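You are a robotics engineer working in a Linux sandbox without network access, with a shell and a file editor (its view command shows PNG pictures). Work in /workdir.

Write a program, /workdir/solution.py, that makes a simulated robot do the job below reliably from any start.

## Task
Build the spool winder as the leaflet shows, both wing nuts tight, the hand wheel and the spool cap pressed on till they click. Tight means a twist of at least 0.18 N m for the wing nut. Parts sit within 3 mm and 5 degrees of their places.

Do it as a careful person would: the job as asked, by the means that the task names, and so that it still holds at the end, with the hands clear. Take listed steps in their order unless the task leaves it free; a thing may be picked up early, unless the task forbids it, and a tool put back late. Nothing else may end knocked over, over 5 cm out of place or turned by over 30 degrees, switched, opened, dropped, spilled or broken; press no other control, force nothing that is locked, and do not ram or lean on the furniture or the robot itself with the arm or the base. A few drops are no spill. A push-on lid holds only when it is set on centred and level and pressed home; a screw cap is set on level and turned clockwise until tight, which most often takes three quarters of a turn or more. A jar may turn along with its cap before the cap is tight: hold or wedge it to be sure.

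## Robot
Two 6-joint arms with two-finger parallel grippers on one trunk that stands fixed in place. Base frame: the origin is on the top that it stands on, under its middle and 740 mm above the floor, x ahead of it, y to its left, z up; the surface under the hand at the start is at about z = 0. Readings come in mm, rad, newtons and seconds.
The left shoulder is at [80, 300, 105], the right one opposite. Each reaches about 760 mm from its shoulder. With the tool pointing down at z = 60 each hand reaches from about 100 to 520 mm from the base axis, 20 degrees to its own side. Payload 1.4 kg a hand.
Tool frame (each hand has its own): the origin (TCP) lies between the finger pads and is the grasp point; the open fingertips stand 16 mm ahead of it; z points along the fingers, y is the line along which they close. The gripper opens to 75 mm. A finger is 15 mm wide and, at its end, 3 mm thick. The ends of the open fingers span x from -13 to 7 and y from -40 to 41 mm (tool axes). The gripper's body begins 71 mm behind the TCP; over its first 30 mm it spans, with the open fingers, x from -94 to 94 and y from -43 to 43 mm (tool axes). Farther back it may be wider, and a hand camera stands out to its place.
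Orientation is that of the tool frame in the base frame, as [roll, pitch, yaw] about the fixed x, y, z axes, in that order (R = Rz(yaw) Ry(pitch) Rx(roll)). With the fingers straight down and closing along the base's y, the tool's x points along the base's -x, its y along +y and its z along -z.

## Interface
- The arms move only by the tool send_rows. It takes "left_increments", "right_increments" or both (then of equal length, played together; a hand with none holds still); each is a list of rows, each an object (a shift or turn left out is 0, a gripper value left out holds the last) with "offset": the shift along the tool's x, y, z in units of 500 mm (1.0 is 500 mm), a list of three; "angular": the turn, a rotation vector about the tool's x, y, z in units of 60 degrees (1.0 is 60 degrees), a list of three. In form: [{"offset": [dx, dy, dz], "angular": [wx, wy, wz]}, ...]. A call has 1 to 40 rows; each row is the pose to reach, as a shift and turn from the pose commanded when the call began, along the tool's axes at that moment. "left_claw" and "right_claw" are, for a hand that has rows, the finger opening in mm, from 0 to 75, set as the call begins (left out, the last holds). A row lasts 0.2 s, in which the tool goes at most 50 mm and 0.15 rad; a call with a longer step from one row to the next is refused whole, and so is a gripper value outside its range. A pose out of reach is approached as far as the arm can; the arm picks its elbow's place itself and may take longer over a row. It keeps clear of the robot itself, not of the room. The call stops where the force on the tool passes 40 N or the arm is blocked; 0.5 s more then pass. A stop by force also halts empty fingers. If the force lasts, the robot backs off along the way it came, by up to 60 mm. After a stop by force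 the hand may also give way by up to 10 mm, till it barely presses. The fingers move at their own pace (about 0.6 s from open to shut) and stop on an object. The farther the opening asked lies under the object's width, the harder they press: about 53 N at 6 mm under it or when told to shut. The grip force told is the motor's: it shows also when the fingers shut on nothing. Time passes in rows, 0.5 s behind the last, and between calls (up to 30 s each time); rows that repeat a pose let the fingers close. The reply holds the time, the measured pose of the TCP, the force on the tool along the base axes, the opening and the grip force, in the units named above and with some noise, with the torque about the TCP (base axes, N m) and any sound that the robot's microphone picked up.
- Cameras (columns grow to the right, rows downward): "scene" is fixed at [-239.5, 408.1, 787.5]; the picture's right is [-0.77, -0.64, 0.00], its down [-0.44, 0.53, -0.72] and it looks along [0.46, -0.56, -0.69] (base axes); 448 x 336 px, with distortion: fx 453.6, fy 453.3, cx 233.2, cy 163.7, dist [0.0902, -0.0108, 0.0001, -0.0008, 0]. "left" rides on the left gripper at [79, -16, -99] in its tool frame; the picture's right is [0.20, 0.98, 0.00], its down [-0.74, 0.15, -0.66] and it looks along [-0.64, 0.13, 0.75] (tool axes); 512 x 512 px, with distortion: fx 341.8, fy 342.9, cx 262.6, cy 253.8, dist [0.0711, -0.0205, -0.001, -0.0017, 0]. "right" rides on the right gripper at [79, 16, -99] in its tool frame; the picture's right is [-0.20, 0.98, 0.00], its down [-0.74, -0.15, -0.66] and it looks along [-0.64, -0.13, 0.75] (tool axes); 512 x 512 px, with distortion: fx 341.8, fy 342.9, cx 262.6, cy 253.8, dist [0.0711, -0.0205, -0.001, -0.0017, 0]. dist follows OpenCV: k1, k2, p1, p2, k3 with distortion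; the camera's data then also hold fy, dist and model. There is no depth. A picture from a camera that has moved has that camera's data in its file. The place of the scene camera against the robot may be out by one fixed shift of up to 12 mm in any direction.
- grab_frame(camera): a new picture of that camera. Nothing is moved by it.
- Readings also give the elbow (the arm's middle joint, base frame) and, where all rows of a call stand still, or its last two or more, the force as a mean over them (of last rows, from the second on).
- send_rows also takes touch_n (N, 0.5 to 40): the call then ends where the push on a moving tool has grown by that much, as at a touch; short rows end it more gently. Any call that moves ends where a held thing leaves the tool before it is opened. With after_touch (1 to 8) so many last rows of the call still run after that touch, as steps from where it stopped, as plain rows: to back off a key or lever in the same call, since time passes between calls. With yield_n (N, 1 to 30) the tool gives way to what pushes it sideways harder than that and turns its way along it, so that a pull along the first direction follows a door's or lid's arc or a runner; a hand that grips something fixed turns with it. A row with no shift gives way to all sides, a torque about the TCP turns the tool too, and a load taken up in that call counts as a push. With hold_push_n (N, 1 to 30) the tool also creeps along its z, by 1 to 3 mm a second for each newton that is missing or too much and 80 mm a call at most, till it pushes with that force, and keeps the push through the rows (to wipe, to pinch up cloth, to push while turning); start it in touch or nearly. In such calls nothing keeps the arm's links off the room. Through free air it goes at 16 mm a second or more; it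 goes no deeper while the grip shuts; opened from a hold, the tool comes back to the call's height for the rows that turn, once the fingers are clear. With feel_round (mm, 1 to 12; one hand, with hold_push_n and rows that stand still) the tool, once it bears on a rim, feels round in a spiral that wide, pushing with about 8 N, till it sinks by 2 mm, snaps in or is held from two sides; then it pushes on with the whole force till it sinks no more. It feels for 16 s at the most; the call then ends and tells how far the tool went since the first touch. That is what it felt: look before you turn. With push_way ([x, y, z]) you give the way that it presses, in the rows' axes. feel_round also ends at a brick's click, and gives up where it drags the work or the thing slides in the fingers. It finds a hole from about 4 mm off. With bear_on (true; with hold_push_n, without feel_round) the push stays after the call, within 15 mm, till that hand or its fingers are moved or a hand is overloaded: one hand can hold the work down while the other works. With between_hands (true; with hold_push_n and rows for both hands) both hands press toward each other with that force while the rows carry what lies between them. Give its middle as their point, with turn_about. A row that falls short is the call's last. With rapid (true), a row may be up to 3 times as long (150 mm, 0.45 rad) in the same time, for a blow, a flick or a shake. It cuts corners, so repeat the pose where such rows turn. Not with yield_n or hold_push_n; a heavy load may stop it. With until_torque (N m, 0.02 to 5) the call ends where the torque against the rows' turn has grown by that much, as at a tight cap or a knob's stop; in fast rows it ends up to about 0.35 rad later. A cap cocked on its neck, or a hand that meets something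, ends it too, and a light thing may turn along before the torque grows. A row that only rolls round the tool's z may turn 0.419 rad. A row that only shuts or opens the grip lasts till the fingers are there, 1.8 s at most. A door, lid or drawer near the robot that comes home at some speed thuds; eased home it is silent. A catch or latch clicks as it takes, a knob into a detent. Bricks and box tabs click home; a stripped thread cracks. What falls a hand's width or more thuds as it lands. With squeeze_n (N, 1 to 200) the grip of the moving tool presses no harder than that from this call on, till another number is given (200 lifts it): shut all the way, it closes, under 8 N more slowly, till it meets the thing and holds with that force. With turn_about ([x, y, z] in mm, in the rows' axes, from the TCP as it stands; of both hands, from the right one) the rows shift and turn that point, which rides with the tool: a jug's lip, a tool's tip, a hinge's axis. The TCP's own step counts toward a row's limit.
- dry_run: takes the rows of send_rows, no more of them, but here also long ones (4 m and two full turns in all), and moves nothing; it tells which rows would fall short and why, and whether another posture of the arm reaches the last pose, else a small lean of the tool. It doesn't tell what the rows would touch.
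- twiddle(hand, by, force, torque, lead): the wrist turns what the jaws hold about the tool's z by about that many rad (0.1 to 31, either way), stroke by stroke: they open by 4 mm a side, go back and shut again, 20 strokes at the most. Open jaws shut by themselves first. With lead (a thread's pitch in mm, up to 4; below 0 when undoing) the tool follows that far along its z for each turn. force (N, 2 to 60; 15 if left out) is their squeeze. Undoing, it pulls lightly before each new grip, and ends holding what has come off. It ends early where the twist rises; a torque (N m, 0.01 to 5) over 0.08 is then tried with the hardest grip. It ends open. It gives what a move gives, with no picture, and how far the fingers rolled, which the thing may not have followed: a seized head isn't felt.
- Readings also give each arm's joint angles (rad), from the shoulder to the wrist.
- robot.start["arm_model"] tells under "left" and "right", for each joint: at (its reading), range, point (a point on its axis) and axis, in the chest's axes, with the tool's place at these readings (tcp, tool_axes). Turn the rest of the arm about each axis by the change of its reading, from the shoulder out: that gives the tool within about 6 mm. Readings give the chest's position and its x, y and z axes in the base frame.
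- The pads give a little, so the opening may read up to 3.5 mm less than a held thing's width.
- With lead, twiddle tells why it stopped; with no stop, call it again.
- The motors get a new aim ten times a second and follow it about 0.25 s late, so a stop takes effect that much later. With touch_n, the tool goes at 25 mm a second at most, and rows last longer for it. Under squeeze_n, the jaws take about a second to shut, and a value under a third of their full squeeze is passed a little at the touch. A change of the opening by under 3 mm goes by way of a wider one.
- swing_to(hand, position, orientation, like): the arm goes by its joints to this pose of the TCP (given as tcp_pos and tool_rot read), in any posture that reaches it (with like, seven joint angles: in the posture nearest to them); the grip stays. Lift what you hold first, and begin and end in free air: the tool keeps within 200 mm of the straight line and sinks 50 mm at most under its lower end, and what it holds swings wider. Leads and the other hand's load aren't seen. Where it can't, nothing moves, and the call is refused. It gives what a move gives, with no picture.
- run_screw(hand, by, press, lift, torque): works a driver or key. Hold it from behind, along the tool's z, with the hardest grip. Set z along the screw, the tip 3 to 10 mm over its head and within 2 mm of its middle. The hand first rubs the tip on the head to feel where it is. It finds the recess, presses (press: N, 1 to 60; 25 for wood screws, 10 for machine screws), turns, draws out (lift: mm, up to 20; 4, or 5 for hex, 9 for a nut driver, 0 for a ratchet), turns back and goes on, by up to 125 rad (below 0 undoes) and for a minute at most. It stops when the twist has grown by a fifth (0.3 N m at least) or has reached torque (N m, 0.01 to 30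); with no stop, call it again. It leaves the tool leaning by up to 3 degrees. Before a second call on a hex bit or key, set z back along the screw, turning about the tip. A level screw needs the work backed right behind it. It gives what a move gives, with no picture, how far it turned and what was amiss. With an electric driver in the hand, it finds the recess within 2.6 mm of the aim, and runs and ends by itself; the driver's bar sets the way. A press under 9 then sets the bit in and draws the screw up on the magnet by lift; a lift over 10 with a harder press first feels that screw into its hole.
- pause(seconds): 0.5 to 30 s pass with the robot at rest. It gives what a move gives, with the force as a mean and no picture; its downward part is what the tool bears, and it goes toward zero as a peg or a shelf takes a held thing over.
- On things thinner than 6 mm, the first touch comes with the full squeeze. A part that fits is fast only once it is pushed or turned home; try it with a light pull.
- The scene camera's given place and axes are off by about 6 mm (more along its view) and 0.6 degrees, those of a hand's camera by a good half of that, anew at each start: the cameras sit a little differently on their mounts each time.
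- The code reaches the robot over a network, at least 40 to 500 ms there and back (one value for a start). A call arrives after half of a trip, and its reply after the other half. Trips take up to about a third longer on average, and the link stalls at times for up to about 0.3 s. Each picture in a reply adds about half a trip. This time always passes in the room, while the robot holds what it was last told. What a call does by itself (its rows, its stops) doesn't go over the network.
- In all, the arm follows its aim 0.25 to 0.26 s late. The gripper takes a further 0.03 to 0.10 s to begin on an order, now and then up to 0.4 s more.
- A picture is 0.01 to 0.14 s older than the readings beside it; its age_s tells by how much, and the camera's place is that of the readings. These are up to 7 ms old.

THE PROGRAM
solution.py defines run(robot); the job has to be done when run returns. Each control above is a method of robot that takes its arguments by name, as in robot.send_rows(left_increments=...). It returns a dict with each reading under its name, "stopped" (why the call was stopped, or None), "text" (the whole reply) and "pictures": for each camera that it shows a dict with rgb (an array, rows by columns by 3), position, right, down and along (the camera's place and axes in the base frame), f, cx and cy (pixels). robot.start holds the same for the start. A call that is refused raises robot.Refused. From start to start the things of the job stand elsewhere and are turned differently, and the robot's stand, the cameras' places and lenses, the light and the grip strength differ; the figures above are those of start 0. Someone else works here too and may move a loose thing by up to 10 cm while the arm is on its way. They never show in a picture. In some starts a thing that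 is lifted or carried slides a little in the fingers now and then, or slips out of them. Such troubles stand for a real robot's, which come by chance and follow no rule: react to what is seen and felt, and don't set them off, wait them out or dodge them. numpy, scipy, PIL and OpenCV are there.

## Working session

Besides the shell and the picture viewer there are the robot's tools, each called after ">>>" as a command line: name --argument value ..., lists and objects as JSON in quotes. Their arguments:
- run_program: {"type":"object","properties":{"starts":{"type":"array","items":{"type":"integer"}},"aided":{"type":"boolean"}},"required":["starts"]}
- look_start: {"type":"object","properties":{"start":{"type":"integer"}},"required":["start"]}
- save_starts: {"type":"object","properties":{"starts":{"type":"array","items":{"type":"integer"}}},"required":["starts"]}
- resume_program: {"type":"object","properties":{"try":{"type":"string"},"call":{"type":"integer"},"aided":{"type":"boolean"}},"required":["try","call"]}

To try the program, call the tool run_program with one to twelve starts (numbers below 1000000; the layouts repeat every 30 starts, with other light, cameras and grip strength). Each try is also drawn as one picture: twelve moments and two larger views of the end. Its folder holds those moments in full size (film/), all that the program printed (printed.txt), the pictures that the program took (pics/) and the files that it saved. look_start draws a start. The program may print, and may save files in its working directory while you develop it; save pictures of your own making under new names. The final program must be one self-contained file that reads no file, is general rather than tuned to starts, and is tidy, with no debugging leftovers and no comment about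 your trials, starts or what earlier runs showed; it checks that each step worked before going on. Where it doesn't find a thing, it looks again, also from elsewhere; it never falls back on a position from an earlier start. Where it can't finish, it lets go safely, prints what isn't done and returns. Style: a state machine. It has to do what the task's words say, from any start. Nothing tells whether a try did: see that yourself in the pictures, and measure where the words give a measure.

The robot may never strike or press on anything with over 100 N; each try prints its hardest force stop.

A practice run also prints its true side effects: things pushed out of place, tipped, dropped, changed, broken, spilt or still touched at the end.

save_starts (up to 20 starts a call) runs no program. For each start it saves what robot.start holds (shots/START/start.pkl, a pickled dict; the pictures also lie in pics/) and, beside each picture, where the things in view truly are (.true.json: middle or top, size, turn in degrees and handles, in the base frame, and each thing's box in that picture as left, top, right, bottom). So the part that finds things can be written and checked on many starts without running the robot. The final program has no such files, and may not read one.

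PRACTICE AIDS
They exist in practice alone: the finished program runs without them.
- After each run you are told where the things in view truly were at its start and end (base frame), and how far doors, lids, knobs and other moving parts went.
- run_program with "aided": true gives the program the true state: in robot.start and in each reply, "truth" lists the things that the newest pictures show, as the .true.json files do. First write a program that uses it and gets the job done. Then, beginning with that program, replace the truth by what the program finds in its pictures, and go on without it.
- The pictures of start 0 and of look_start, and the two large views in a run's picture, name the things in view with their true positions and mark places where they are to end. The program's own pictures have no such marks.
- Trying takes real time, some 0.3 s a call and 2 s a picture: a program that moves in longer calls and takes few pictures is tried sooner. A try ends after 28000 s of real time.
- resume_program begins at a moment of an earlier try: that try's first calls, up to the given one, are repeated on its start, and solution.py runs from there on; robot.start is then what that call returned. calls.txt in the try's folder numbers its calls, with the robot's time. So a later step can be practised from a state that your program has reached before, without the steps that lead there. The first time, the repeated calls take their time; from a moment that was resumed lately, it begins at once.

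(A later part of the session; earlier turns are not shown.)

```bash
cd /workdir && cat src/a_geometry.py src/b_camera.py
```

```text
"""Builds the spool winder of the leaflet with two soft arms and their hand cameras.

The arms first calibrate themselves on the grain of the bench. Each part is then
found, picked up, measured in the fingers, lined up with its seat and pressed home.
Lengths are in mm, angles in rad, forces in N; poses are 4 x 4 matrices.
"""
from dataclasses import dataclass, field, replace
from functools import cached_property, lru_cache
from itertools import product

import cv2
import numpy as np
from scipy.spatial.transform import Rotation

# ---------------------------------------------------------------- geometry

UP = np.array([0.0, 0.0, 1.0])
DOWN = np.diag([-1.0, 1.0, -1.0])
DEG = np.pi / 180


def rot(vector):
    return cv2.Rodrigues(np.array(vector, float))[0]


def rotvec(matrix):
    return Rotation.from_matrix(matrix[:3, :3]).as_rotvec()


def rx(angle):
    c, s = np.cos(angle), np.sin(angle)
    return np.array([[1, 0, 0], [0, c, -s], [0, s, c]])


def ry(angle):
    c, s = np.cos(angle), np.sin(angle)
    return np.array([[c, 0, s], [0, 1, 0], [-s, 0, c]])


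def rz(angle):
    c, s = np.cos(angle), np.sin(angle)
    return np.array([[c, -s, 0], [s, c, 0], [0, 0, 1]])


def pose(rotation, position=(0, 0, 0)):
    result = np.eye(4)
    result[:3, :3] = rotation
    result[:3, 3] = position
    return result


def shift(x=0.0, y=0.0, z=0.0):
    return pose(np.eye(3), (x, y, z))


def upright(x, y, z=0.0, yaw=0.0):
    return pose(rz(yaw), (x, y, z))


def twist(six):
    return pose(rot(six[3:]), six[:3])


def inverse(frame):
    return np.linalg.inv(frame)


def apply(frame, points):
    return np.asarray(points) @ frame[:3, :3].T + frame[:3, 3]


def yaw_of(frame):
    return np.arctan2(frame[1, 0], frame[0, 0])


def wrap(angle, period=2 * np.pi):
    return (angle + period / 2) % period - period / 2


def ramp(value, low, high):
    return np.clip((value - low) / (high - low), 0, 1)


def norm(vectors):
    return np.linalg.norm(vectors, axis=-1)


def unit(vectors):
    return vectors / (norm(vectors)[..., None] + 1e-12)


# ---------------------------------------------------------------- kinematics

SIDE = {"left": 1.0, "right": -1.0}
ROOT = {hand: np.array([60.0, 300.0 * side, 0.0]) for hand, side in SIDE.items()}
JOINT_LOW = np.array([-2.583, -1.536, 0.35, -1.536, 0.035, -2.059])
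JOINT_HIGH = np.array([3.019, 2.059, 3.054, 1.536, 3.107, 2.059])
FLANGE_TO_TOOL = pose(DOWN, (-44, 0, -166.25))
LINK_MASS = np.array([0.0, 1.4, 1.0, 0.45, 0.4, 0.7])
LINK_CENTRE = np.array([(0, 0, 0), (0, 0, 132), (122, 0, 55), (20, 0, -55), (0, 0, -35), (-15, 0, -85)])
GEAR_GIVE = np.array([0, 0.0005, 0.0005, 0.015, 0.015, 0])


def links(hand, q):
    """Frames of the six links, relative to the foot of the arm."""
    side = SIDE[hand]
    frames = [pose(rz(-side * q[0]), (0, 0, 105))]
    for step in (pose(ry(q[1]), (20, 0, 0)),
                 pose(ry(q[2] - np.pi / 2), (0, 0, 264)),
                 pose(ry(q[3] - np.pi / 2), (245, 0, 60)),
                 pose(rx(side * (q[4] - np.pi / 2)), (0, 0, -74)),
                 pose(rz(side * q[5]))):
        frames.append(frames[-1] @ step)
    return np.array(frames)


def joint_axes(hand, frames):
    side = SIDE[hand]
    local = [(0, 0, -side), (0, 1, 0), (0, 1, 0), (0, 1, 0), (side, 0, 0), (0, 0, side)]
    return np.einsum("jab,jb->ja", frames[:, :3, :3], local)


def forward(hand, q):
    """Tool pose as the robot reckons it from its motors."""
    return shift(*ROOT[hand]) @ links(hand, q)[-1] @ FLANGE_TO_TOOL


def backward(hand, tool):
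    """Joint angles for a tool pose, or None beyond the length of the arm."""
    side = SIDE[hand]
    flange = tool @ inverse(FLANGE_TO_TOOL)
    wrist = flange[:3, 3] - ROOT[hand] - 105 * UP
    bearing = np.arctan2(wrist[1], wrist[0])
    m = rz(-bearing) @ flange[:3, :3]
    pitch = np.arctan2(m[0, 2], m[2, 2])
    out = np.hypot(wrist[0], wrist[1]) - 20 + 74 * np.sin(pitch)
    high = wrist[2] + 74 * np.cos(pitch)
    upper, fore = 264, np.hypot(245, 60)
    cosine = (out ** 2 + high ** 2 - upper ** 2 - fore ** 2) / (2 * upper * fore)
    if abs(cosine) > 1:
        return None
    bend = np.arccos(cosine)
    shoulder = np.arctan2(out, high) - np.arctan2(fore * np.sin(bend), upper + fore * cosine)
    elbow = bend + np.arctan2(60, 245)
    return np.array([-side * bearing, shoulder, elbow, pitch - shoulder - elbow + np.pi,
                     np.pi / 2 - side * np.arcsin(np.clip(m[1, 2], -1, 1)),
                     side * np.arctan2(m[1, 0], m[1, 1])])


def jacobian(hand, q):
    frames = links(hand, q)
    axes = joint_axes(hand, frames)
    arms = (frames[-1] @ FLANGE_TO_TOOL)[:3, 3] - frames[:, :3, 3]
    return np.vstack([np.cross(axes, arms).T, axes.T])


def sag(hand, q):
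    """How far the weight of the arm turns each joint beyond its motor."""
    frames = links(hand, q)
    origins = frames[:, :3, 3]
    centres = np.einsum("jab,jb->ja", frames[:, :3, :3], LINK_CENTRE) + origins
    beyond = np.triu(np.ones((6, 6))) * LINK_MASS
    lever = beyond @ centres - beyond.sum(1)[:, None] * origins
    axes = joint_axes(hand, frames)
    return GEAR_GIVE * 0.00981 * (lever[:, 0] * axes[:, 1] - lever[:, 1] * axes[:, 0])


def read_joints(reply, hand):
    """Joint angles, sharpened with the less noisy reading of the tool pose."""
    q = np.delete(reply[hand + "_joint angles"], 2)
    tool = forward(hand, q)
    turned = Rotation.from_euler("xyz", reply[hand + "_tool_rot"]).as_matrix() @ tool[:3, :3].T
    miss = np.r_[reply[hand + "_tcp_pos"] - tool[:3, 3], rotvec(turned)]
    weight = 1 / np.repeat([0.08, 0.001], 3)
    system = np.vstack([jacobian(hand, q) * weight[:, None], np.eye(6) / 0.0007])
    return q + np.linalg.lstsq(system, np.r_[miss * weight, np.zeros(6)], rcond=None)[0]


# ---------------------------------------------------------------- cameras

CAMERA_MOUNT = {"left": pose(rot(np.radians([-34.334, -27.963, 74.698])), (79, -16.3, -99)),
                "right": pose(rot(np.radians([-29.511, -36.227, 96.821])), (79, 16.3, -99))}
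FULLY_OPEN = 75.0
# Straight stretches of a finger's outline (tool axes, y from its pad) and how many points to use on each.
FINGER_EDGES = [((-8.2, -0.4, 13), (-43.2, 1.8, -25), 16), ((5.4, 4.45, 7), (5.55, 8.5, -15), 10),
                ((5.65, 13.4, -25), (5.6, 21.8, -45), 8), ((-3, 0, 16), (3, 0, 16), 3),
                ((5.2, 0.5, 16), (5.6, 1.5, 16), 2)]
FINGER_OUTLINE = np.array([(5.5, 0, 16), (5.5, 2.8, 16), (5.5, 4.5, 7), (5.5, 8.5, -14), (5.5, 15.5, -30),
                           (5.5, 22, -45), (5.5, 30, -62), (5.5, 30, -75), (-30, 3, -68), (-62, 3, -45),
                           (-43, 1.8, -25), (-24, 0.5, -4), (-5.5, -0.5, 16)])
PALM_ROW = 405
BENCH_COLOUR = np.array([0.80, 0.74, 0.625], np.float32)


def sample(image, pixels, how=cv2.INTER_LINEAR):
    """Image values at pixel places of any shape; zero outside the image."""
    flat = np.asarray(pixels, np.float32).reshape(-1, 2)
    rows = np.resize(flat, (len(flat) // 512 + 1, 512, 2))
    values = cv2.remap(image, rows, None, how).reshape((-1,) + image.shape[2:])
    return values[:len(flat)].reshape(pixels.shape[:-1] + image.shape[2:])


class View:
    """One picture of a hand camera, with the place it was taken from."""

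    def __init__(self, picture, hand, q, opening):
        self.rgb, self.hand, self.q, self.opening = np.asarray(picture["rgb"], np.uint8), hand, q, opening
        self.focal = np.array([picture["f"], picture.get("fy", picture["f"])])
        self.middle = np.array([picture["cx"], picture["cy"]])
        self.distortion = np.array(picture.get("dist", np.zeros(5)), float)
        self.tool = self.camera = self.clear = self.gain = None

    def locate(self, model):
        """Takes the camera's place and colour balance from the arm model and masks the fingers."""
        self.tool, self.gain = model.tool(self.q), model.gain
        self.camera = self.tool @ model.camera_mount
        fingers = np.zeros(self.rgb.shape[:2], np.uint8)
        for side in (1, -1):
            outline = (FINGER_OUTLINE + (0, self.opening / 2, 0)) * (1, side, 1)
            cv2.fillPoly(fingers, [self.project(apply(self.tool, outline)).round().astype(np.int32)], 1)
        fingers[PALM_ROW:] = fingers[0] = fingers[:, 0] = fingers[:, -1] = 1
        self.clear = 1 - cv2.dilate(fingers, np.ones((7, 7), np.uint8))
        return self

    @property
    def eye(self):
        return self.camera[:3, 3]

    def project(self, points):
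        local = (np.asarray(points) - self.eye) @ self.camera[:3, :3]
        depth = np.maximum(local[..., 2], 1e-3)
        x, y = np.clip(local[..., 0] / depth, -1.3, 1.3), np.clip(local[..., 1] / depth, -1.3, 1.3)
        k1, k2, p1, p2 = self.distortion[:4]
        r2 = x * x + y * y
        scale = 1 + k1 * r2 + k2 * r2 * r2
        bent = np.stack([x * scale + 2 * p1 * x * y + p2 * (r2 + 2 * x * x),
                         y * scale + p1 * (r2 + 2 * y * y) + 2 * p2 * x * y], -1)
        return bent * self.focal + self.middle

    def rays(self, pixels):
        bent = (np.array(pixels, float).reshape(-1, 1, 2) - self.middle) / self.focal
        straight = cv2.undistortPoints(bent, np.eye(3), self.distortion).reshape(-1, 2)
        return np.c_[straight, np.ones(len(straight))] @ self.camera[:3, :3].T

    def on_level(self, pixels, z):
        rays = self.rays(pixels)
        return self.eye + rays * ((z - self.eye[2]) / np.minimum(rays[:, 2:], -1e-3))

    def sees(self, pixels):
        return sample(self.clear, pixels, cv2.INTER_NEAREST) > 0

    def light(self):
        """The balanced picture in linear light, in which blur does not shift edges."""
        return self.colours() ** 2

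    def colours(self):
        """The picture, balanced so that white is about (1, 1, 1)."""
        return self.rgb * self.gain


def edge_profiles(image, pixels, normals, reach):
    """Contrast along each normal, at every half pixel from just beyond -reach to just beyond reach."""
    along = normals[:, None, ::-1] * (1, -1)
    scan = pixels[:, None] + np.arange(-reach - 1, reach + 1.01, 0.5)[:, None] * normals[:, None]
    profile = sample(image, np.array([scan - along, scan, scan + along])).mean(0)
    return norm((profile[:, 2:] - profile[:, :-2]) / (profile.mean(1, keepdims=True) + 0.03))


def find_edges(image, pixels, normals, reach):
    """Offset along each normal of the strongest nearby step in the image, and its contrast."""
    slope = edge_profiles(image, pixels, normals, reach)
    steps = np.arange(-reach, reach + 0.01, 0.5)
    peaks = slope[:, 1:-1] * (slope[:, 1:-1] >= np.maximum(slope[:, :-2], slope[:, 2:]))
    best = np.argmax(peaks * (1 - 0.4 * (steps / reach) ** 2), 1)
    before, peak, after = (slope[np.arange(len(best)), best + i] for i in range(3))
    fraction = np.clip(0.5 * (before - after) / np.minimum(before - 2 * peak + after, -1e-6), -1, 1)
    return steps[best] + 0.5 * fraction, peaks[np.arange(len(best)), best]


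def edge_normals(view, points, tangents):
    pixels = view.project(points)
    return pixels, unit(view.project(points + 0.05 * tangents) - pixels)[:, ::-1] * (-1, 1)


# ---------------------------------------------------------------- self-calibration

# Spread of the unknowns of one arm: joint offsets, camera mount, foot of the arm.
MODEL_SPREAD = np.array([0.04] * 6 + [2.4, 2.4, 4.5, 0.004, 0.004, 0.004] + [12, 3, 3, 0.02, 0.02, 1e-6])
PLAY_SPREAD = np.array([2.3, 0.7, 0.7, 2.0, 1.5, 1.5]) * 1e-3


class ArmModel:
    """Maps motor angles to where the tool and its camera really are, and back."""

    def __init__(self, hand, errors=np.zeros(len(MODEL_SPREAD)), gain=None):
        self.hand, self.errors, self.gain = hand, errors, gain
        self.camera_mount = CAMERA_MOUNT[hand] @ twist(errors[6:12])
        self.foot = shift(*ROOT[hand]) @ twist(errors[12:]) @ shift(*-ROOT[hand])

    def tool(self, q):
        return self.foot @ forward(self.hand, q + self.errors[:6] + sag(self.hand, q))

    def camera(self, q):
        return self.tool(q) @ self.camera_mount

    def joints(self, tool):
        q = backward(self.hand, inverse(self.foot) @ tool)
        return None if q is None else q - self.errors[:6] - sag(self.hand, q - self.errors[:6])


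def bench_gain(views):
    """Channel gains that give the bench, which fills most pictures, its usual colour."""
    pixels = np.concatenate([view.rgb[:200:4, ::4].reshape(-1, 3) for view in views]) + 1.0
    wood = pixels[pixels[:, 0] > 1.15 * pixels[:, 2]]
    return (BENCH_COLOUR / np.median(wood, 0)).astype(np.float32)


def finger_evidence(views):
    """Normal equations for the camera mount, from the outline of the open fingers."""
    view = views[0]
    image = np.mean([v.rgb for v in views], 0, dtype=np.float32)
    points, tangents = [], []
    for side, (start, end, count) in product((1, -1), FINGER_EDGES):
        start, end = (np.array([start, end]) + (0, view.opening / 2, 0)) * (1, side, 1)
        points.extend(start + (end - start) * (i + 0.5) / count for i in range(count))
        tangents.extend([unit(end - start)] * count)

    def seen_as(errors):
        return view.camera @ inverse(CAMERA_MOUNT[view.hand] @ twist(errors))

    errors = np.zeros(6)
    for reach in (32, 24, 12, 5, 3, 2):
        frame = seen_as(errors)
        pixels, normals = edge_normals(view, apply(frame, points), tangents @ frame[:3, :3].T)
        offset, _ = find_edges(image, pixels, normals, reach)
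        slopes = np.array([((view.project(apply(seen_as(errors + 1e-5 * e), points)) - pixels) * normals).sum(1)
                           for e in np.eye(6)]) / 1e-5
        weight = 1 / (1 + (4 * offset / reach) ** 2) / 0.6 ** 2
        matrix, vector = (slopes * weight) @ slopes.T, slopes @ (weight * (offset + errors @ slopes))
        errors = np.linalg.solve(matrix + np.diag(MODEL_SPREAD[6:12] ** -2), vector)
    return matrix, vector


def grain_features(view):
    """Keypoints of the wood grain: places on the bench, camera rays and descriptors."""
    half = 260
    corner = view.eye[:2] + 200 * view.camera[:2, 2] - half
    coarse = np.arange(1.5, 2 * half, 4)
    ground = np.dstack(np.meshgrid(corner[0] + coarse, corner[1] + coarse, 0.0))
    size = (2 * half, 2 * half)
    pixels = cv2.resize(view.project(ground).astype(np.float32), size)
    near = cv2.resize(norm(ground - view.eye), size) < 2 * view.eye[2]
    colours = view.colours()
    tint = -np.diff(np.log(cv2.GaussianBlur(colours, (0, 0), 1.2) / BENCH_COLOUR + 0.02), axis=2)
    wood = sample(view.clear * (norm(tint) < 0.14), pixels, cv2.INTER_NEAREST) * near
    wood = cv2.erode(wood, np.ones((5, 5), np.uint8))
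    grey = np.log(sample(colours.mean(2), pixels) + 0.02) * wood
    mean = cv2.GaussianBlur(grey, (0, 0), 8) / (cv2.GaussianBlur(wood.astype(np.float32), (0, 0), 8) + 1e-4)
    grain = np.clip(128 + 1200 * (grey - mean) * wood, 0, 255).astype(np.uint8)
    inner = cv2.erode(wood, np.ones((11, 11), np.uint8))
    x, y, width, height = cv2.boundingRect(wood)
    if min(width, height) < 30:
        return None
    detector = cv2.SIFT_create(1000, sigma=2.0, enable_precise_upscale=True)
    keys, descriptors = detector.detectAndCompute(grain[y:y + height, x:x + width], inner[y:y + height, x:x + width])
    if len(keys) < 20:
        return None
    places = corner + (x, y) + np.array([key.pt for key in keys])
    return places, apply(inverse(view.camera), np.c_[places, np.zeros(len(places))]), descriptors


def grain_matches(first, second):
    """Pairs of camera rays that meet the same spot of the bench."""
    (places_a, rays_a, looks_a), (places_b, rays_b, looks_b) = first, second
    if norm(places_a.mean(0) - places_b.mean(0)) > 380:
        return None
    a, b = places_a.astype(np.float32), places_b.astype(np.float32)
    near = (a * a).sum(1)[:, None] + (b * b).sum(1) - 2 * a @ b.T < 110 ** 2
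    unlike = 2 * 512 ** 2 - 2 * (looks_a @ looks_b.T) * near
    rows, partner = np.arange(len(a)), unlike.argmin(1)
    best = unlike[rows, partner]
    unlike[rows, partner] = np.inf
    good = np.flatnonzero((best < 0.6 * unlike.min(1)) & (best < 1e5))
    if len(good) < 12:
        return None
    mapping, agree = cv2.findHomography(a[good], b[partner[good]], cv2.RANSAC, 1.5, maxIters=300)
    if mapping is None or agree.sum() < 12:
        return None
    good = good[agree.ravel() > 0]
    good = good[np.linspace(0, len(good) - 1, min(len(good), 25)).astype(int)]
    return rays_a[good], rays_b[partner[good]]


def transfer_error(camera_a, camera_b, rays_a, rays_b):
    """Miss, in camera b, of the bench spots that camera a sees, and its slope by both camera poses."""
    rays = rays_a @ camera_a[:3, :3].T
    reach = -rays * (camera_a[2, 3] / rays[:, 2:])
    slide = np.dstack([np.broadcast_to(np.eye(2), (len(rays), 2, 2)), -rays[:, :2] / rays[:, 2:]])
    spot_slope = np.dstack([slide, np.cross(reach[:, None], slide)])
    sight = camera_a[:3, 3] + reach - camera_b[:3, 3]
    local = sight @ camera_b[:3, :3]
    seen = local[:, :2] / local[:, 2:]
    lens = (camera_b[:3, :2].T - seen[:, :, None] * camera_b[:3, 2]) / local[:, 2, None, None]
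    slope = np.dstack([lens[:, :, :2] @ spot_slope, -lens, -np.cross(sight[:, None], lens)])
    return (seen - rays_b[:, :2] / rays_b[:, 2:]).ravel(), slope.reshape(-1, 12)


def model_slope(model, place, q):
    """Shift and turn of a place on the arm for a unit of each unknown."""
    frame, columns = place(model, q), []
    for nudge in 1e-6 * np.eye(len(model.errors)):
        moved = place(ArmModel(model.hand, model.errors + nudge), q)
        turn = moved[:3, :3] @ frame[:3, :3].T
        columns.append(np.r_[moved[:3, 3] - frame[:3, 3], turn[2, 1], turn[0, 2], turn[1, 0]])
    return np.array(columns).T / 1e-6


def home_evidence(hand):
    """Normal equations which say that straight ahead of its foot the tool is where it is read."""
    model, home = ArmModel(hand), pose(DOWN, ROOT[hand] + (330, 0, 100))
    q = backward(hand, home)
    slope = model_slope(model, ArmModel.tool, q)[:2]
    return slope.T @ slope, slope.T @ (home - model.tool(q))[:2, 3]


def calibrate(views):
    """Arm models under which all pictures agree on the bench; also the median miss in pixels."""
    size = len(MODEL_SPREAD)
    span = {hand: slice(i * size, (i + 1) * size) for i, hand in enumerate(SIDE)}
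    play = [slice(2 * size + 6 * i, 2 * size + 6 * i + 6) for i in range(len(views))]
    prior = np.diag(np.r_[MODEL_SPREAD, MODEL_SPREAD, np.tile(PLAY_SPREAD, len(views))] ** -2)
    pull, gains = np.zeros(len(prior)), {}
    for hand in SIDE:
        own = [view for view in views if view.hand == hand]
        gains[hand] = bench_gain(own)
        own[0].locate(ArmModel(hand))
        mount = slice(span[hand].start + 6, span[hand].start + 12)
        for part, (matrix, vector) in ((mount, finger_evidence(own)), (span[hand], home_evidence(hand))):
            prior[part, part] += matrix
            pull[part] += vector

    def models_for(unknowns):
        return {hand: ArmModel(hand, unknowns[span[hand]], gains[hand]) for hand in SIDE}

    unknowns = np.linalg.solve(prior, pull)
    models = models_for(unknowns)
    features = [grain_features(view.locate(models[view.hand])) for view in views]
    pairs = {(i, j): grain_matches(features[i], features[j])
             for i in range(len(views)) for j in range(i) if features[i] and features[j]}
    pairs = {key: rays for key, rays in pairs.items() if rays}
    focal, slopes, misses = views[0].focal[0], np.zeros((len(views), 6, len(prior))), []
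    for tolerance in (20, 7, 2.5, 1.0, 0.7, 0.7):
        cameras = [models[view.hand].camera(view.q + unknowns[play[i]]) for i, view in enumerate(views)]
        if tolerance > 5:
            for i, view in enumerate(views):
                slopes[i, :, span[view.hand]] = model_slope(models[view.hand], ArmModel.camera, view.q)
                slopes[i, :, play[i]] = slopes[i, :, span[view.hand]][:, :6]
        matrix, vector, misses = prior.copy(), pull - prior @ unknowns, [np.inf]
        for (i, j), (rays_i, rays_j) in pairs.items():
            there, slope_there = transfer_error(cameras[i], cameras[j], rays_i, rays_j)
            back, slope_back = transfer_error(cameras[j], cameras[i], rays_j, rays_i)
            miss = focal * np.r_[there, back]
            slope = focal * np.vstack([slope_there, np.roll(slope_back, 6, 1)])
            weight = 4 / (1 + (miss / tolerance) ** 2)
            chain = np.vstack([slopes[i], slopes[j]])
            matrix += chain.T @ ((slope.T * weight) @ slope) @ chain
            vector -= chain.T @ (slope.T @ (weight * miss))
            misses.extend(np.abs(miss))
        unknowns = unknowns + np.linalg.solve(matrix, vector)
        models = models_for(unknowns)
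    for i, view in enumerate(views):
        view.q = view.q + unknowns[play[i]]
        view.locate(models[view.hand])
    return models, np.median(misses)
```

```bash
cd /workdir && cat src/c_shapes.py src/d_finding.py
```

```text
# ---------------------------------------------------------------- the parts


@dataclass(frozen=True)
class Solid:
    """An upright prism over a rounded rectangle; a bore is only its mouth, at `top`."""
    half_x: float
    half_y: float
    corner: float
    bottom: float
    top: float
    x: float = 0.0
    y: float = 0.0
    chamfer: float = 0.0
    colour: str = ""
    bore: bool = False
    crisp: bool = True

    def outside(self, points):
        """Distance of points from the outline, seen from above; negative inside."""
        gap = np.abs(points[..., :2] - (self.x, self.y)) - (self.half_x - self.corner, self.half_y - self.corner)
        dx, dy = gap[..., 0], gap[..., 1]
        return np.hypot(np.maximum(dx, 0), np.maximum(dy, 0)) + np.minimum(np.maximum(dx, dy), 0) - self.corner

    def distance(self, points):
        return np.maximum(self.outside(points), np.maximum(points[..., 2] - self.top, self.bottom - points[..., 2]))

    @lru_cache(maxsize=None)
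    def outline(self):
        """Points round the outline at z = 0, and their outward normals."""
        points, normals = [], []
        inner = np.array([self.half_x - self.corner, self.half_y - self.corner, 0])
        count = int(np.clip(1.3 * self.corner, 5, 16)) if self.corner > 1.5 else 0
        corners = [inner * signs for signs in ((1, 1, 0), (-1, 1, 0), (-1, -1, 0), (1, -1, 0), (1, 1, 0))]
        for quarter in range(4):
            for i in range(count):
                normals.append(rz((quarter + (i + 0.5) / count) * np.pi / 2)[:, 0])
                points.append(corners[quarter] + self.corner * normals[-1])
            side = corners[quarter + 1] - corners[quarter]
            steps = int(2.5 * np.sqrt(norm(side)))
            for i in range(steps):
                normals.append(rz((quarter + 1) * np.pi / 2)[:, 0])
                points.append(corners[quarter] + self.corner * normals[-1] + side * (i + 0.5) / steps)
        return np.array(points) + (self.x, self.y, 0), np.array(normals)


def disc(radius, bottom, top, **more):
    return Solid(radius, radius, radius, bottom, top, **more)


def bore(radius, level, x=0.0, y=0.0):
    return disc(radius, level, level, x=x, y=y, bore=True)


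@dataclass(frozen=True, eq=False)
class Kind:
    name: str
    colour: str
    solids: tuple
    period: float = 0.0     # turn after which it looks the same; 0 if it is round
    teeth: int = 0

    @cached_property
    def height(self):
        return max(solid.top for solid in self.solids)

    @cached_property
    def radius(self):
        return max(norm(solid.outline()[0]).max() for solid in self.solids)


PLATE, ROW = 14.0, 18.0
AXLE_X, STUD_X, POST_Y = (-56.0, -16.0, 18.0, 52.0), (-100.0, 100.0), -38.0
HOLDER_X, SPARE_HOLE_X = (-31.0, 1.0, 33.0, 65.0), -65.0

BASE = Kind("base", "slate", (
    Solid(114.8, 53.8, 6, 0, PLATE), bore(5.05, PLATE, 0, POST_Y), *(bore(4.05, PLATE, x, ROW) for x in AXLE_X),
    *(disc(2.8, PLATE, 44.8, x=x, y=ROW, chamfer=0.9, colour="steel") for x in STUD_X)), period=2 * np.pi)
HOLDER = Kind("axle holder", "white", (
    Solid(82.9, 15.9, 4, 0, 14), bore(5.45, 14, SPARE_HOLE_X), *(bore(4.5, 14, x) for x in HOLDER_X)), period=np.pi)
AXLE = Kind("axle", "steel", (disc(3.95, 0, 34, chamfer=1),))
CRANK = Kind("crank gear", "red", (
    disc(27.5, 0, 10, crisp=False), disc(6.9, 10, 25), Solid(5, 5, 0, 25, 36, chamfer=1)), period=np.pi / 2, teeth=26)
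SMALL_IDLER = Kind("small idler", "yellow", (
    disc(15.5, 0, 10, crisp=False), disc(8.1, 10.2, 14.7, chamfer=0.4), bore(4.3, 14.7)), teeth=14)
LARGE_IDLER = Kind("large idler", "green", (
    disc(21.5, 0, 10, crisp=False), disc(8.1, 10.2, 14.7, chamfer=0.4), bore(4.3, 14.7)), teeth=20)
SPINDLE = Kind("spindle gear", "blue", (
    disc(15.5, 0, 10, crisp=False), disc(6.9, 10, 58.8, chamfer=1), disc(4, 58.8, 66.7, chamfer=1)), teeth=14)
PILLAR = Kind("pillar", "white", (disc(8, 0, 15.5, chamfer=0.4), bore(3.3, 15.5)))
BRIDGE = Kind("bridge", "white", (
    Solid(110.7, 12.85, 4, 0, 7.9), *(bore(3.35, 7.9, x) for x in STUD_X),
    *(bore(r, 7.9, x) for r, x in zip((7.6, 4.6, 4.6, 7.6), AXLE_X)),
    Solid(3, 9, 0, 7, 7.91, x=-79, colour="red", crisp=False)), period=2 * np.pi)
NUT = Kind("wing nut", "steel", (
    disc(6.9, 0, 7, chamfer=1.3), bore(3.35, 7),
    *(Solid(half, 1.6, 0, low, high, x=side * x, crisp=False) for side in (-1, 1)
      for half, low, high, x in ((2, 3, 7, 9), (3, 7, 11, 10.6), (2.4, 11, 15.5, 12.9)))), period=np.pi)
COLLAR = Kind("collar", "orange", (disc(18, 0, 7.5, chamfer=0.4), bore(7.55, 7.5)))
WHEEL = Kind("hand wheel", "dark", (
    disc(28.1, 11.5, 18.8, chamfer=0.6), disc(12, 0, 11.5, crisp=False),
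    disc(6.25, 18.8, 41, x=19, chamfer=1, colour="red"),
    *(bore(5.5, 18.8, 18 * np.cos(a), 18 * np.sin(a)) for a in np.arange(1, 6) * np.pi / 3)), period=2 * np.pi)
SPOOL = Kind("spool", "purple", (
    disc(28.9, 24.2, 25.8, chamfer=0.3), disc(28.9, 0, 1.6), disc(15, 1.6, 24.2, crisp=False), bore(7.6, 25.8)))
CAP = Kind("spool cap", "blue", (disc(12.8, 0, 13, chamfer=1.1),))
POST = Kind("guide post", "green", (
    disc(7.9, 9.8, 47, chamfer=0.4), disc(4.7, 0, 9.8), disc(2.95, 47, 64, chamfer=0.8, colour="steel")))
ROLLER = Kind("guide roller", "yellow", (disc(11, 0, 13.5, chamfer=0.4), bore(3.3, 13.5)))


@dataclass(eq=False)
class Body:
    """A thing in the room; its frame has the origin under its middle and z up its axis."""
    kind: Kind
    frame: np.ndarray

    @property
    def place(self):
        return self.frame[:3, 3]

    def distance(self, points):
        local = apply(inverse(self.frame), points)
        return np.min([solid.distance(local) for solid in self.kind.solids if not solid.bore], 0)

    def hides(self, points, eye, margin):
        """Which points are behind this body, grown by the margin."""
        inward = inverse(self.frame)
        points, eye = apply(inward, points), apply(inward, eye)
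        hidden = np.zeros(len(points), bool)
        rise = eye[2] - points[:, 2] + 1e-9
        for solid in self.kind.solids:
            if not solid.bore:
                enter = np.clip((solid.bottom - margin - points[:, 2]) / rise, 0, 1)
                leave = np.clip((solid.top + margin - solid.chamfer * (margin < 0) - points[:, 2]) / rise, 0, 1)
                way = eye[:2] - points[:, :2]
                nearest = (((solid.x, solid.y) - points[:, :2]) * way).sum(1) / ((way * way).sum(1) + 1e-9)
                nearest = np.clip(nearest, np.minimum(enter, leave), np.maximum(enter, leave))
                crossing = points[:, :2] + np.array([enter, nearest, leave])[..., None] * way
                hidden |= (enter != leave) & (solid.outside(crossing).min(0) < margin)
        return hidden

    def edges(self, eye):
        """Points and directions of the edges that face the eye."""
        eye = apply(inverse(self.frame), eye)
        points, tangents = [], []
        for solid in self.kind.solids:
            if not solid.crisp:
                continue
            rim, normals = solid.outline()
            along = np.cross(UP, normals)
            facing = ((eye - rim) * normals).sum(1)
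            inset = np.where(facing > 0, 1, facing + eye[2] - solid.top < 0)[:, None] * solid.chamfer
            points.append(rim - inset * normals + (solid.top - solid.chamfer + inset) * UP)
            tangents.append(along)
            if solid.bore:
                continue
            front = facing * (solid.top - solid.bottom) > 1.2 * norm(eye - rim)
            points.append(rim[front] + solid.bottom * UP)
            tangents.append(along[front])
            towards = (eye - (solid.x, solid.y, 0)) * (1, 1, 0)
            if solid.corner == solid.half_x and norm(towards) > 1.5 * solid.corner:
                count = int(0.7 * (solid.top - solid.bottom) * norm(towards) / norm(eye))
                levels = np.linspace(solid.bottom, solid.top - solid.chamfer, count + 2)[1:-1, None] * UP
                for angle in np.arccos(solid.corner / norm(towards)) * np.array([1, -1]):
                    points.append((solid.x, solid.y, 0) + solid.corner * rz(angle) @ unit(towards) + levels)
                    tangents.append(np.tile(np.sign(angle) * UP, (count, 1)))
        return apply(self.frame, np.vstack(points)), np.vstack(tangents) @ self.frame[:3, :3].T


def visible(view, points, body, others):
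    seen = view.sees(view.project(points)) & ~body.hides(points, view.eye, -0.3)
    sight = unit(body.place - view.eye)
    for other in others:
        size = body.kind.radius + body.kind.height + other.kind.radius + other.kind.height
        if norm(np.cross(other.place - view.eye, sight)) < size:
            seen &= ~other.hides(points, view.eye, 1.0) | (other.distance(points) < 1.0)
    return seen


def fit(view, body, spread, others=(), axes=np.eye(3), search=np.zeros((1, 3))):
    """Moves a body's frame onto its edges in a picture; also gives the share of edges that were found.

    It first takes the best of the shifts in `search`; `spread` tells how far it may then
    shift along, and turn about, each of the given axes.
    """
    image = view.light()
    middle = apply(body.frame, min(body.kind.height / 2, 15) * UP)
    about = pose(axes, middle)
    stiffness = np.maximum(spread, 1e-6) ** -2.0
    start, change, moved, share = np.zeros(6), np.zeros(6), body, 0.0
    for reach in (0, 3, 2, 2):
        points, tangents = moved.edges(view.eye)
        seen = visible(view, points, moved, others)
        if seen.sum() < 8:
            return body.frame, 0.0
        points = points[seen]
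        pixels, normals = edge_normals(view, points, tangents[seen])
        push = ((view.project(points + 0.01 * np.eye(3)[:, None]) - pixels) * normals).sum(2).T / 0.01
        slopes = np.hstack([push @ axes, np.cross(points - middle, push) @ axes])
        if reach:
            offset, contrast = find_edges(image, pixels, normals, reach)
            trust = ramp(contrast, 0, 0.2) ** 2 / (1 + (2 * offset / reach) ** 2) ** 2
            change += np.linalg.solve((slopes.T * trust) @ slopes + np.diag(stiffness),
                                      slopes.T @ (trust * offset) - stiffness * change)
            share = np.mean((np.abs(offset) < 1.0) & (contrast > 0.08))
        else:
            offsets = search @ slopes[:, :3].T
            far = np.ceil(np.abs(offsets).max()) + 1
            profiles = np.tanh(edge_profiles(image, pixels, normals, far) / 0.4)
            support = profiles[np.arange(len(points)), np.round(2 * (offsets + far) + 1).astype(int)].mean(1)
            start[:3] = search[np.argmax(support * (1 - 0.01 * norm(search)))]
        moved = Body(body.kind, about @ twist(start + change) @ inverse(about) @ body.frame)
    return moved.frame, share


def joined(whole, kind, seat):
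    """The kind that results when a part is added at a seat; what can turn is taken as a blurred disc."""
    solids = []
    for solid in kind.solids:
        if kind is not BRIDGE and not solid.corner:
            solid = disc(norm(solid.outline()[0]).max(), solid.bottom, solid.top, crisp=False)
        x, y, z = apply(seat, (solid.x, solid.y, 0))
        solids.append(replace(solid, x=x, y=y, bottom=solid.bottom + z, top=solid.top + z,
                              colour=solid.colour or kind.colour))
    return replace(whole, solids=whole.solids + tuple(solids))


# ---------------------------------------------------------------- finding things

CELL = 2.5
BENCH_AREA = np.array([(20.0, -780.0), (700.0, 520.0)])
# Direction of each paint in log-colour space, its width, and the strength from which it counts.
PAINTS = {"red": (6, 17, 0.36), "orange": (39, 15, 0.34), "yellow": (78, 16, 0.37),
          "green": (140, 30, 0.22), "blue": (-125, 25, 0.27), "purple": (-60, 20, 0.2)}


@lru_cache(maxsize=40)
def smoothed(view):
    return cv2.GaussianBlur(view.rgb, (0, 0), 1.0)


def likeness(colour, rgb):
    """How much balanced colours are of the named colour, from 0 to 1."""
    red, green, blue = np.moveaxis(np.log(rgb + 0.02), -1, 0)
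    warmth, cast, light = red - blue, 2 * green - red - blue, rgb[..., 1]
    if colour in PAINTS:
        hue, width, strength = PAINTS[colour]
        off_hue = np.abs(wrap(np.arctan2(green - blue, red - green) / DEG - hue, 360))
        return ramp(off_hue, width + 5, width - 3) * ramp(np.hypot(green - blue, red - green) - strength, -0.06, 0.06)
    if colour == "bench":
        return ramp(warmth, 0.13, 0.19) * ramp(warmth, 0.62, 0.52) * ramp(np.abs(cast - 0.08), 0.2, 0.14)
    plain = ramp(np.abs(cast), 0.22, 0.14)
    if colour == "slate":
        return plain * ramp(warmth, 0.0, -0.06) * ramp(warmth, -0.42, -0.32) * ramp(light, 0.9, 0.8)
    grey = plain * ramp(warmth, 0.21, 0.13) * ramp(warmth, -0.16, -0.08)
    return grey * {"white": ramp(light, 0.35, 0.55), "dark": ramp(light, 0.8, 0.55), "steel": 1}[colour]


def ground_grid(area):
    return np.stack(np.meshgrid(*(np.arange(low, high, CELL) for low, high in area.T), 0.0, indexing="ij"), -1)[:, :, 0]


def mosaic(views, colour, level, area):
    """Evidence, from -1 to 1, for a colour on a level plane; 0 where nothing was seen."""
    grid = ground_grid(area).astype(np.float32) + np.float32(level * UP)
    evidence, total = np.zeros((2,) + grid.shape[:2])
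    for view in views:
        low, high = ((view.eye[:2] + 250 * view.camera[:2, 2] + [[-330], [330]] - area[0]) / CELL).clip(0).astype(int)
        window = slice(low[0], high[0]), slice(low[1], high[1])
        if grid[window].size:
            pixels = view.project(grid[window])
            seen = view.sees(pixels)
            weight = ((view.eye[2] - level) / norm(grid[window][seen] - view.eye)) ** 4
            if len(weight):
                evidence[window][seen] += weight * (2 * likeness(colour, sample(smoothed(view), pixels[seen]) * view.gain) - 1)
                total[window][seen] += weight
    return evidence / (total + 0.005)


def footprint_peaks(kind, views, area, count):
    """Frames at which the first solid of a kind fits the mosaic of its colour best."""
    solid = kind.solids[0]
    plate = solid.half_x > solid.half_y
    evidence = mosaic(views, kind.colour, solid.top if plate else 0.3 * solid.bottom + 0.7 * solid.top, area)
    half = CELL * np.ceil((np.hypot(solid.half_x, solid.half_y) + 10) / CELL)
    patch = ground_grid(np.array([(-half, -half), (half + 1, half + 1)]))
    best, best_yaw = np.full(evidence.shape, -np.inf), np.zeros(evidence.shape)
    for yaw in np.arange(0, np.pi, 3 * DEG if plate else np.pi):
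        gap = solid.outside(patch @ rz(yaw))
        inside, ring = gap < 0, (gap > 2) & (gap < 10)
        score = cv2.filter2D(np.float32(evidence), -1, np.float32(inside / inside.sum() - ring / ring.sum()),
                             borderType=cv2.BORDER_CONSTANT)
        best_yaw[score > best] = yaw
        best = np.maximum(best, score)
    grid, frames = ground_grid(area), []
    while len(frames) < count and best.max() > 0.3:
        peak = np.unravel_index(best.argmax(), best.shape)
        frames.append(pose(rz(best_yaw[peak]), grid[peak]))
        best[norm(grid - grid[peak]) < solid.half_x + 10] = 0
    return frames


def probes(body, eye):
    """Points near a body, grouped by what a ray from the eye through them should show."""
    middle = apply(body.frame, body.kind.height / 2 * UP)
    sight = unit(middle - eye)
    across = np.linalg.svd(sight[None])[2][1:]
    size = 1.15 * np.hypot(body.kind.radius, body.kind.height / 2) + 4
    steps = np.linspace(-size, size, int(np.clip(1.3 * size, 30, 110)))
    points = middle + np.array(np.meshgrid(steps, steps)).reshape(2, -1).T @ across
    beyond = eye + 3 * (points - eye)
    near = body.hides(beyond, eye, 4.0)
    points, beyond = points[near], beyond[near]
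    groups = {"around": ~body.hides(beyond, eye, 0.7), "bore": np.zeros(len(points), bool)}
    local, local_eye = apply(inverse(body.frame), points), apply(inverse(body.frame), eye)
    for solid in sorted(body.kind.solids, key=lambda s: (s.top, s.bore)):
        if solid.bore:
            way = (solid.top - local_eye[2]) / (local[:, 2:] - local_eye[2])
            name, hit = "bore", solid.outside(local_eye + way * (local - local_eye)) < 0
        else:
            alone = Body(replace(body.kind, solids=(solid,)), body.frame)
            name, hit = solid.colour or body.kind.colour, alone.hides(beyond, eye, -0.3)
        groups = {key: members & ~hit for key, members in groups.items()}
        groups[name] = groups.get(name, False) | hit
    return {name: points[members][::members.sum() // 200 + 1] for name, members in groups.items() if members.any()}


def resemblance(view, body, shifts):
    """For each shift of a body: how well the picture shows it there (up to 1), and how much of it is in view."""
    shown = {}
    for name, points in probes(body, view.eye).items():
        pixels = view.project(points + shifts[:, None])
        shown[name] = sample(smoothed(view), pixels) * view.gain, view.sees(pixels)

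    def mean(name, values, unseen=0.5):
        return ((values * shown[name][1]).sum(1) + unseen) / (shown[name][1].sum(1) + 1)

    colour = body.kind.colour
    inside, around = shown[colour][0], shown["around"][0]
    score = mean(colour, likeness(colour, inside)) - mean("around", likeness(colour, around))
    score *= 0.6 + 0.4 * mean("around", likeness("bench", around))
    if "red" in shown and colour != "red":
        score *= 0.4 + 0.6 * mean("red", likeness("red", shown["red"][0]))
    if "bore" in shown:
        darker = 1 - shown["bore"][0].max(-1) / mean(colour, inside.max(-1))[:, None]
        score *= 0.6 + 0.4 * mean("bore", ramp(darker, 0.0, 0.25))
    return score, shown[colour][1].mean(1)


def shifts_within(reach, step):
    steps = np.arange(-reach, reach + 0.01, step)
    return np.array(list(product(steps, steps, [0.0])))


def settle(body, views):
    """The frame near a body's own that its nearest pictures agree on most, and their agreement."""
    kind = body.kind
    rim = apply(body.frame, kind.solids[0].outline()[0] + kind.solids[0].top * UP)
    worth = [view.sees(view.project(rim)).mean() ** 3 / norm(view.eye - body.place) for view in views]
    views = [views[i] for i in np.argsort(worth)[:-5:-1] if worth[i] > 1e-4]
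    if kind.solids[0].half_x > kind.solids[0].half_y:
        rounds = [(np.add.outer(np.arange(0, kind.period, np.pi), (-DEG, 0, DEG)).ravel(), 4.5, 1.5, 3),
                  ((-0.4 * DEG, 0, 0.4 * DEG), 1, 1, 4)]
    elif kind in (NUT, WHEEL):
        rounds = [(np.arange(0, kind.period, 20 * DEG), 6, 2, 2), ((-7 * DEG, 0, 7 * DEG), 2, 1, 4)]
    else:
        rounds = [((0,), 2 * round(3 + kind.height / 9), 2, 2), ((0,), 2, 1, 4)]
    frame, best = body.frame, 0.0
    for turns, reach, step, used in rounds:
        shifts, start, best = shifts_within(reach, step), frame, 0.0
        for turn in turns:
            turned = Body(kind, start @ pose(rz(turn)))
            total, weights = np.zeros(len(shifts)), 0.02
            for view in views[:used]:
                score, in_view = resemblance(view, turned, shifts)
                weight = (in_view * 200 / norm(view.eye - turned.place)) ** 2
                total, weights = total + weight * score, weights + weight
            if (total / weights).max() > best:
                best, frame = (total / weights).max(), shift(*shifts[(total / weights).argmax()]) @ turned.frame
        if best < 0.15:
            break
    return frame, best


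def detect(kind, views, area=BENCH_AREA, count=5):
    """Upright things of a kind on the bench, as (agreement, frame), best first."""
    found = [settle(Body(kind, frame), views) for frame in footprint_peaks(kind, views, area, count)]
    return sorted(((score, frame) for frame, score in found), key=lambda hit: -hit[0])


def take_stock(views, wanted, known=(), area=BENCH_AREA):
    """Bodies for a list of kinds, as far as the pictures show them; no spot is claimed twice."""
    hits = [(score, kind, frame) for kind in dict.fromkeys(wanted)
            for score, frame in detect(kind, views, area, 3 + 3 * wanted.count(kind))]
    bodies = []
    for score, kind, frame in sorted(hits, key=lambda hit: -hit[0]):
        missing = wanted.count(kind) > sum(body.kind is kind for body in bodies)
        if missing and score > 0.35 and all(body.distance(frame[:3, 3] + 5 * UP) > 8 for body in [*known, *bodies]):
            bodies.append(Body(kind, frame))
    return bodies


def axles_in(holder, views):
    """The axles of a full holder, whose one empty hole, dark against its rim, tells which way round it lies."""
    def shade(x):
        rings = apply(holder.frame @ shift(x, 0, 14), np.multiply.outer((0.6, 2.4), AXLE.solids[0].outline()[0]))
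        shades = [np.divide(*np.median(sample(smoothed(view), view.project(rings))[..., 1] + 1.0, 1))
                  for view in views if view.sees(view.project(rings)).all()]
        return np.median(shades) if shades else 0.55

    if shade(SPARE_HOLE_X) > shade(-SPARE_HOLE_X):
        holder.frame = holder.frame @ pose(rz(np.pi))
    return [Body(AXLE, holder.frame @ shift(x, 0, 4)) for x in HOLDER_X]
```

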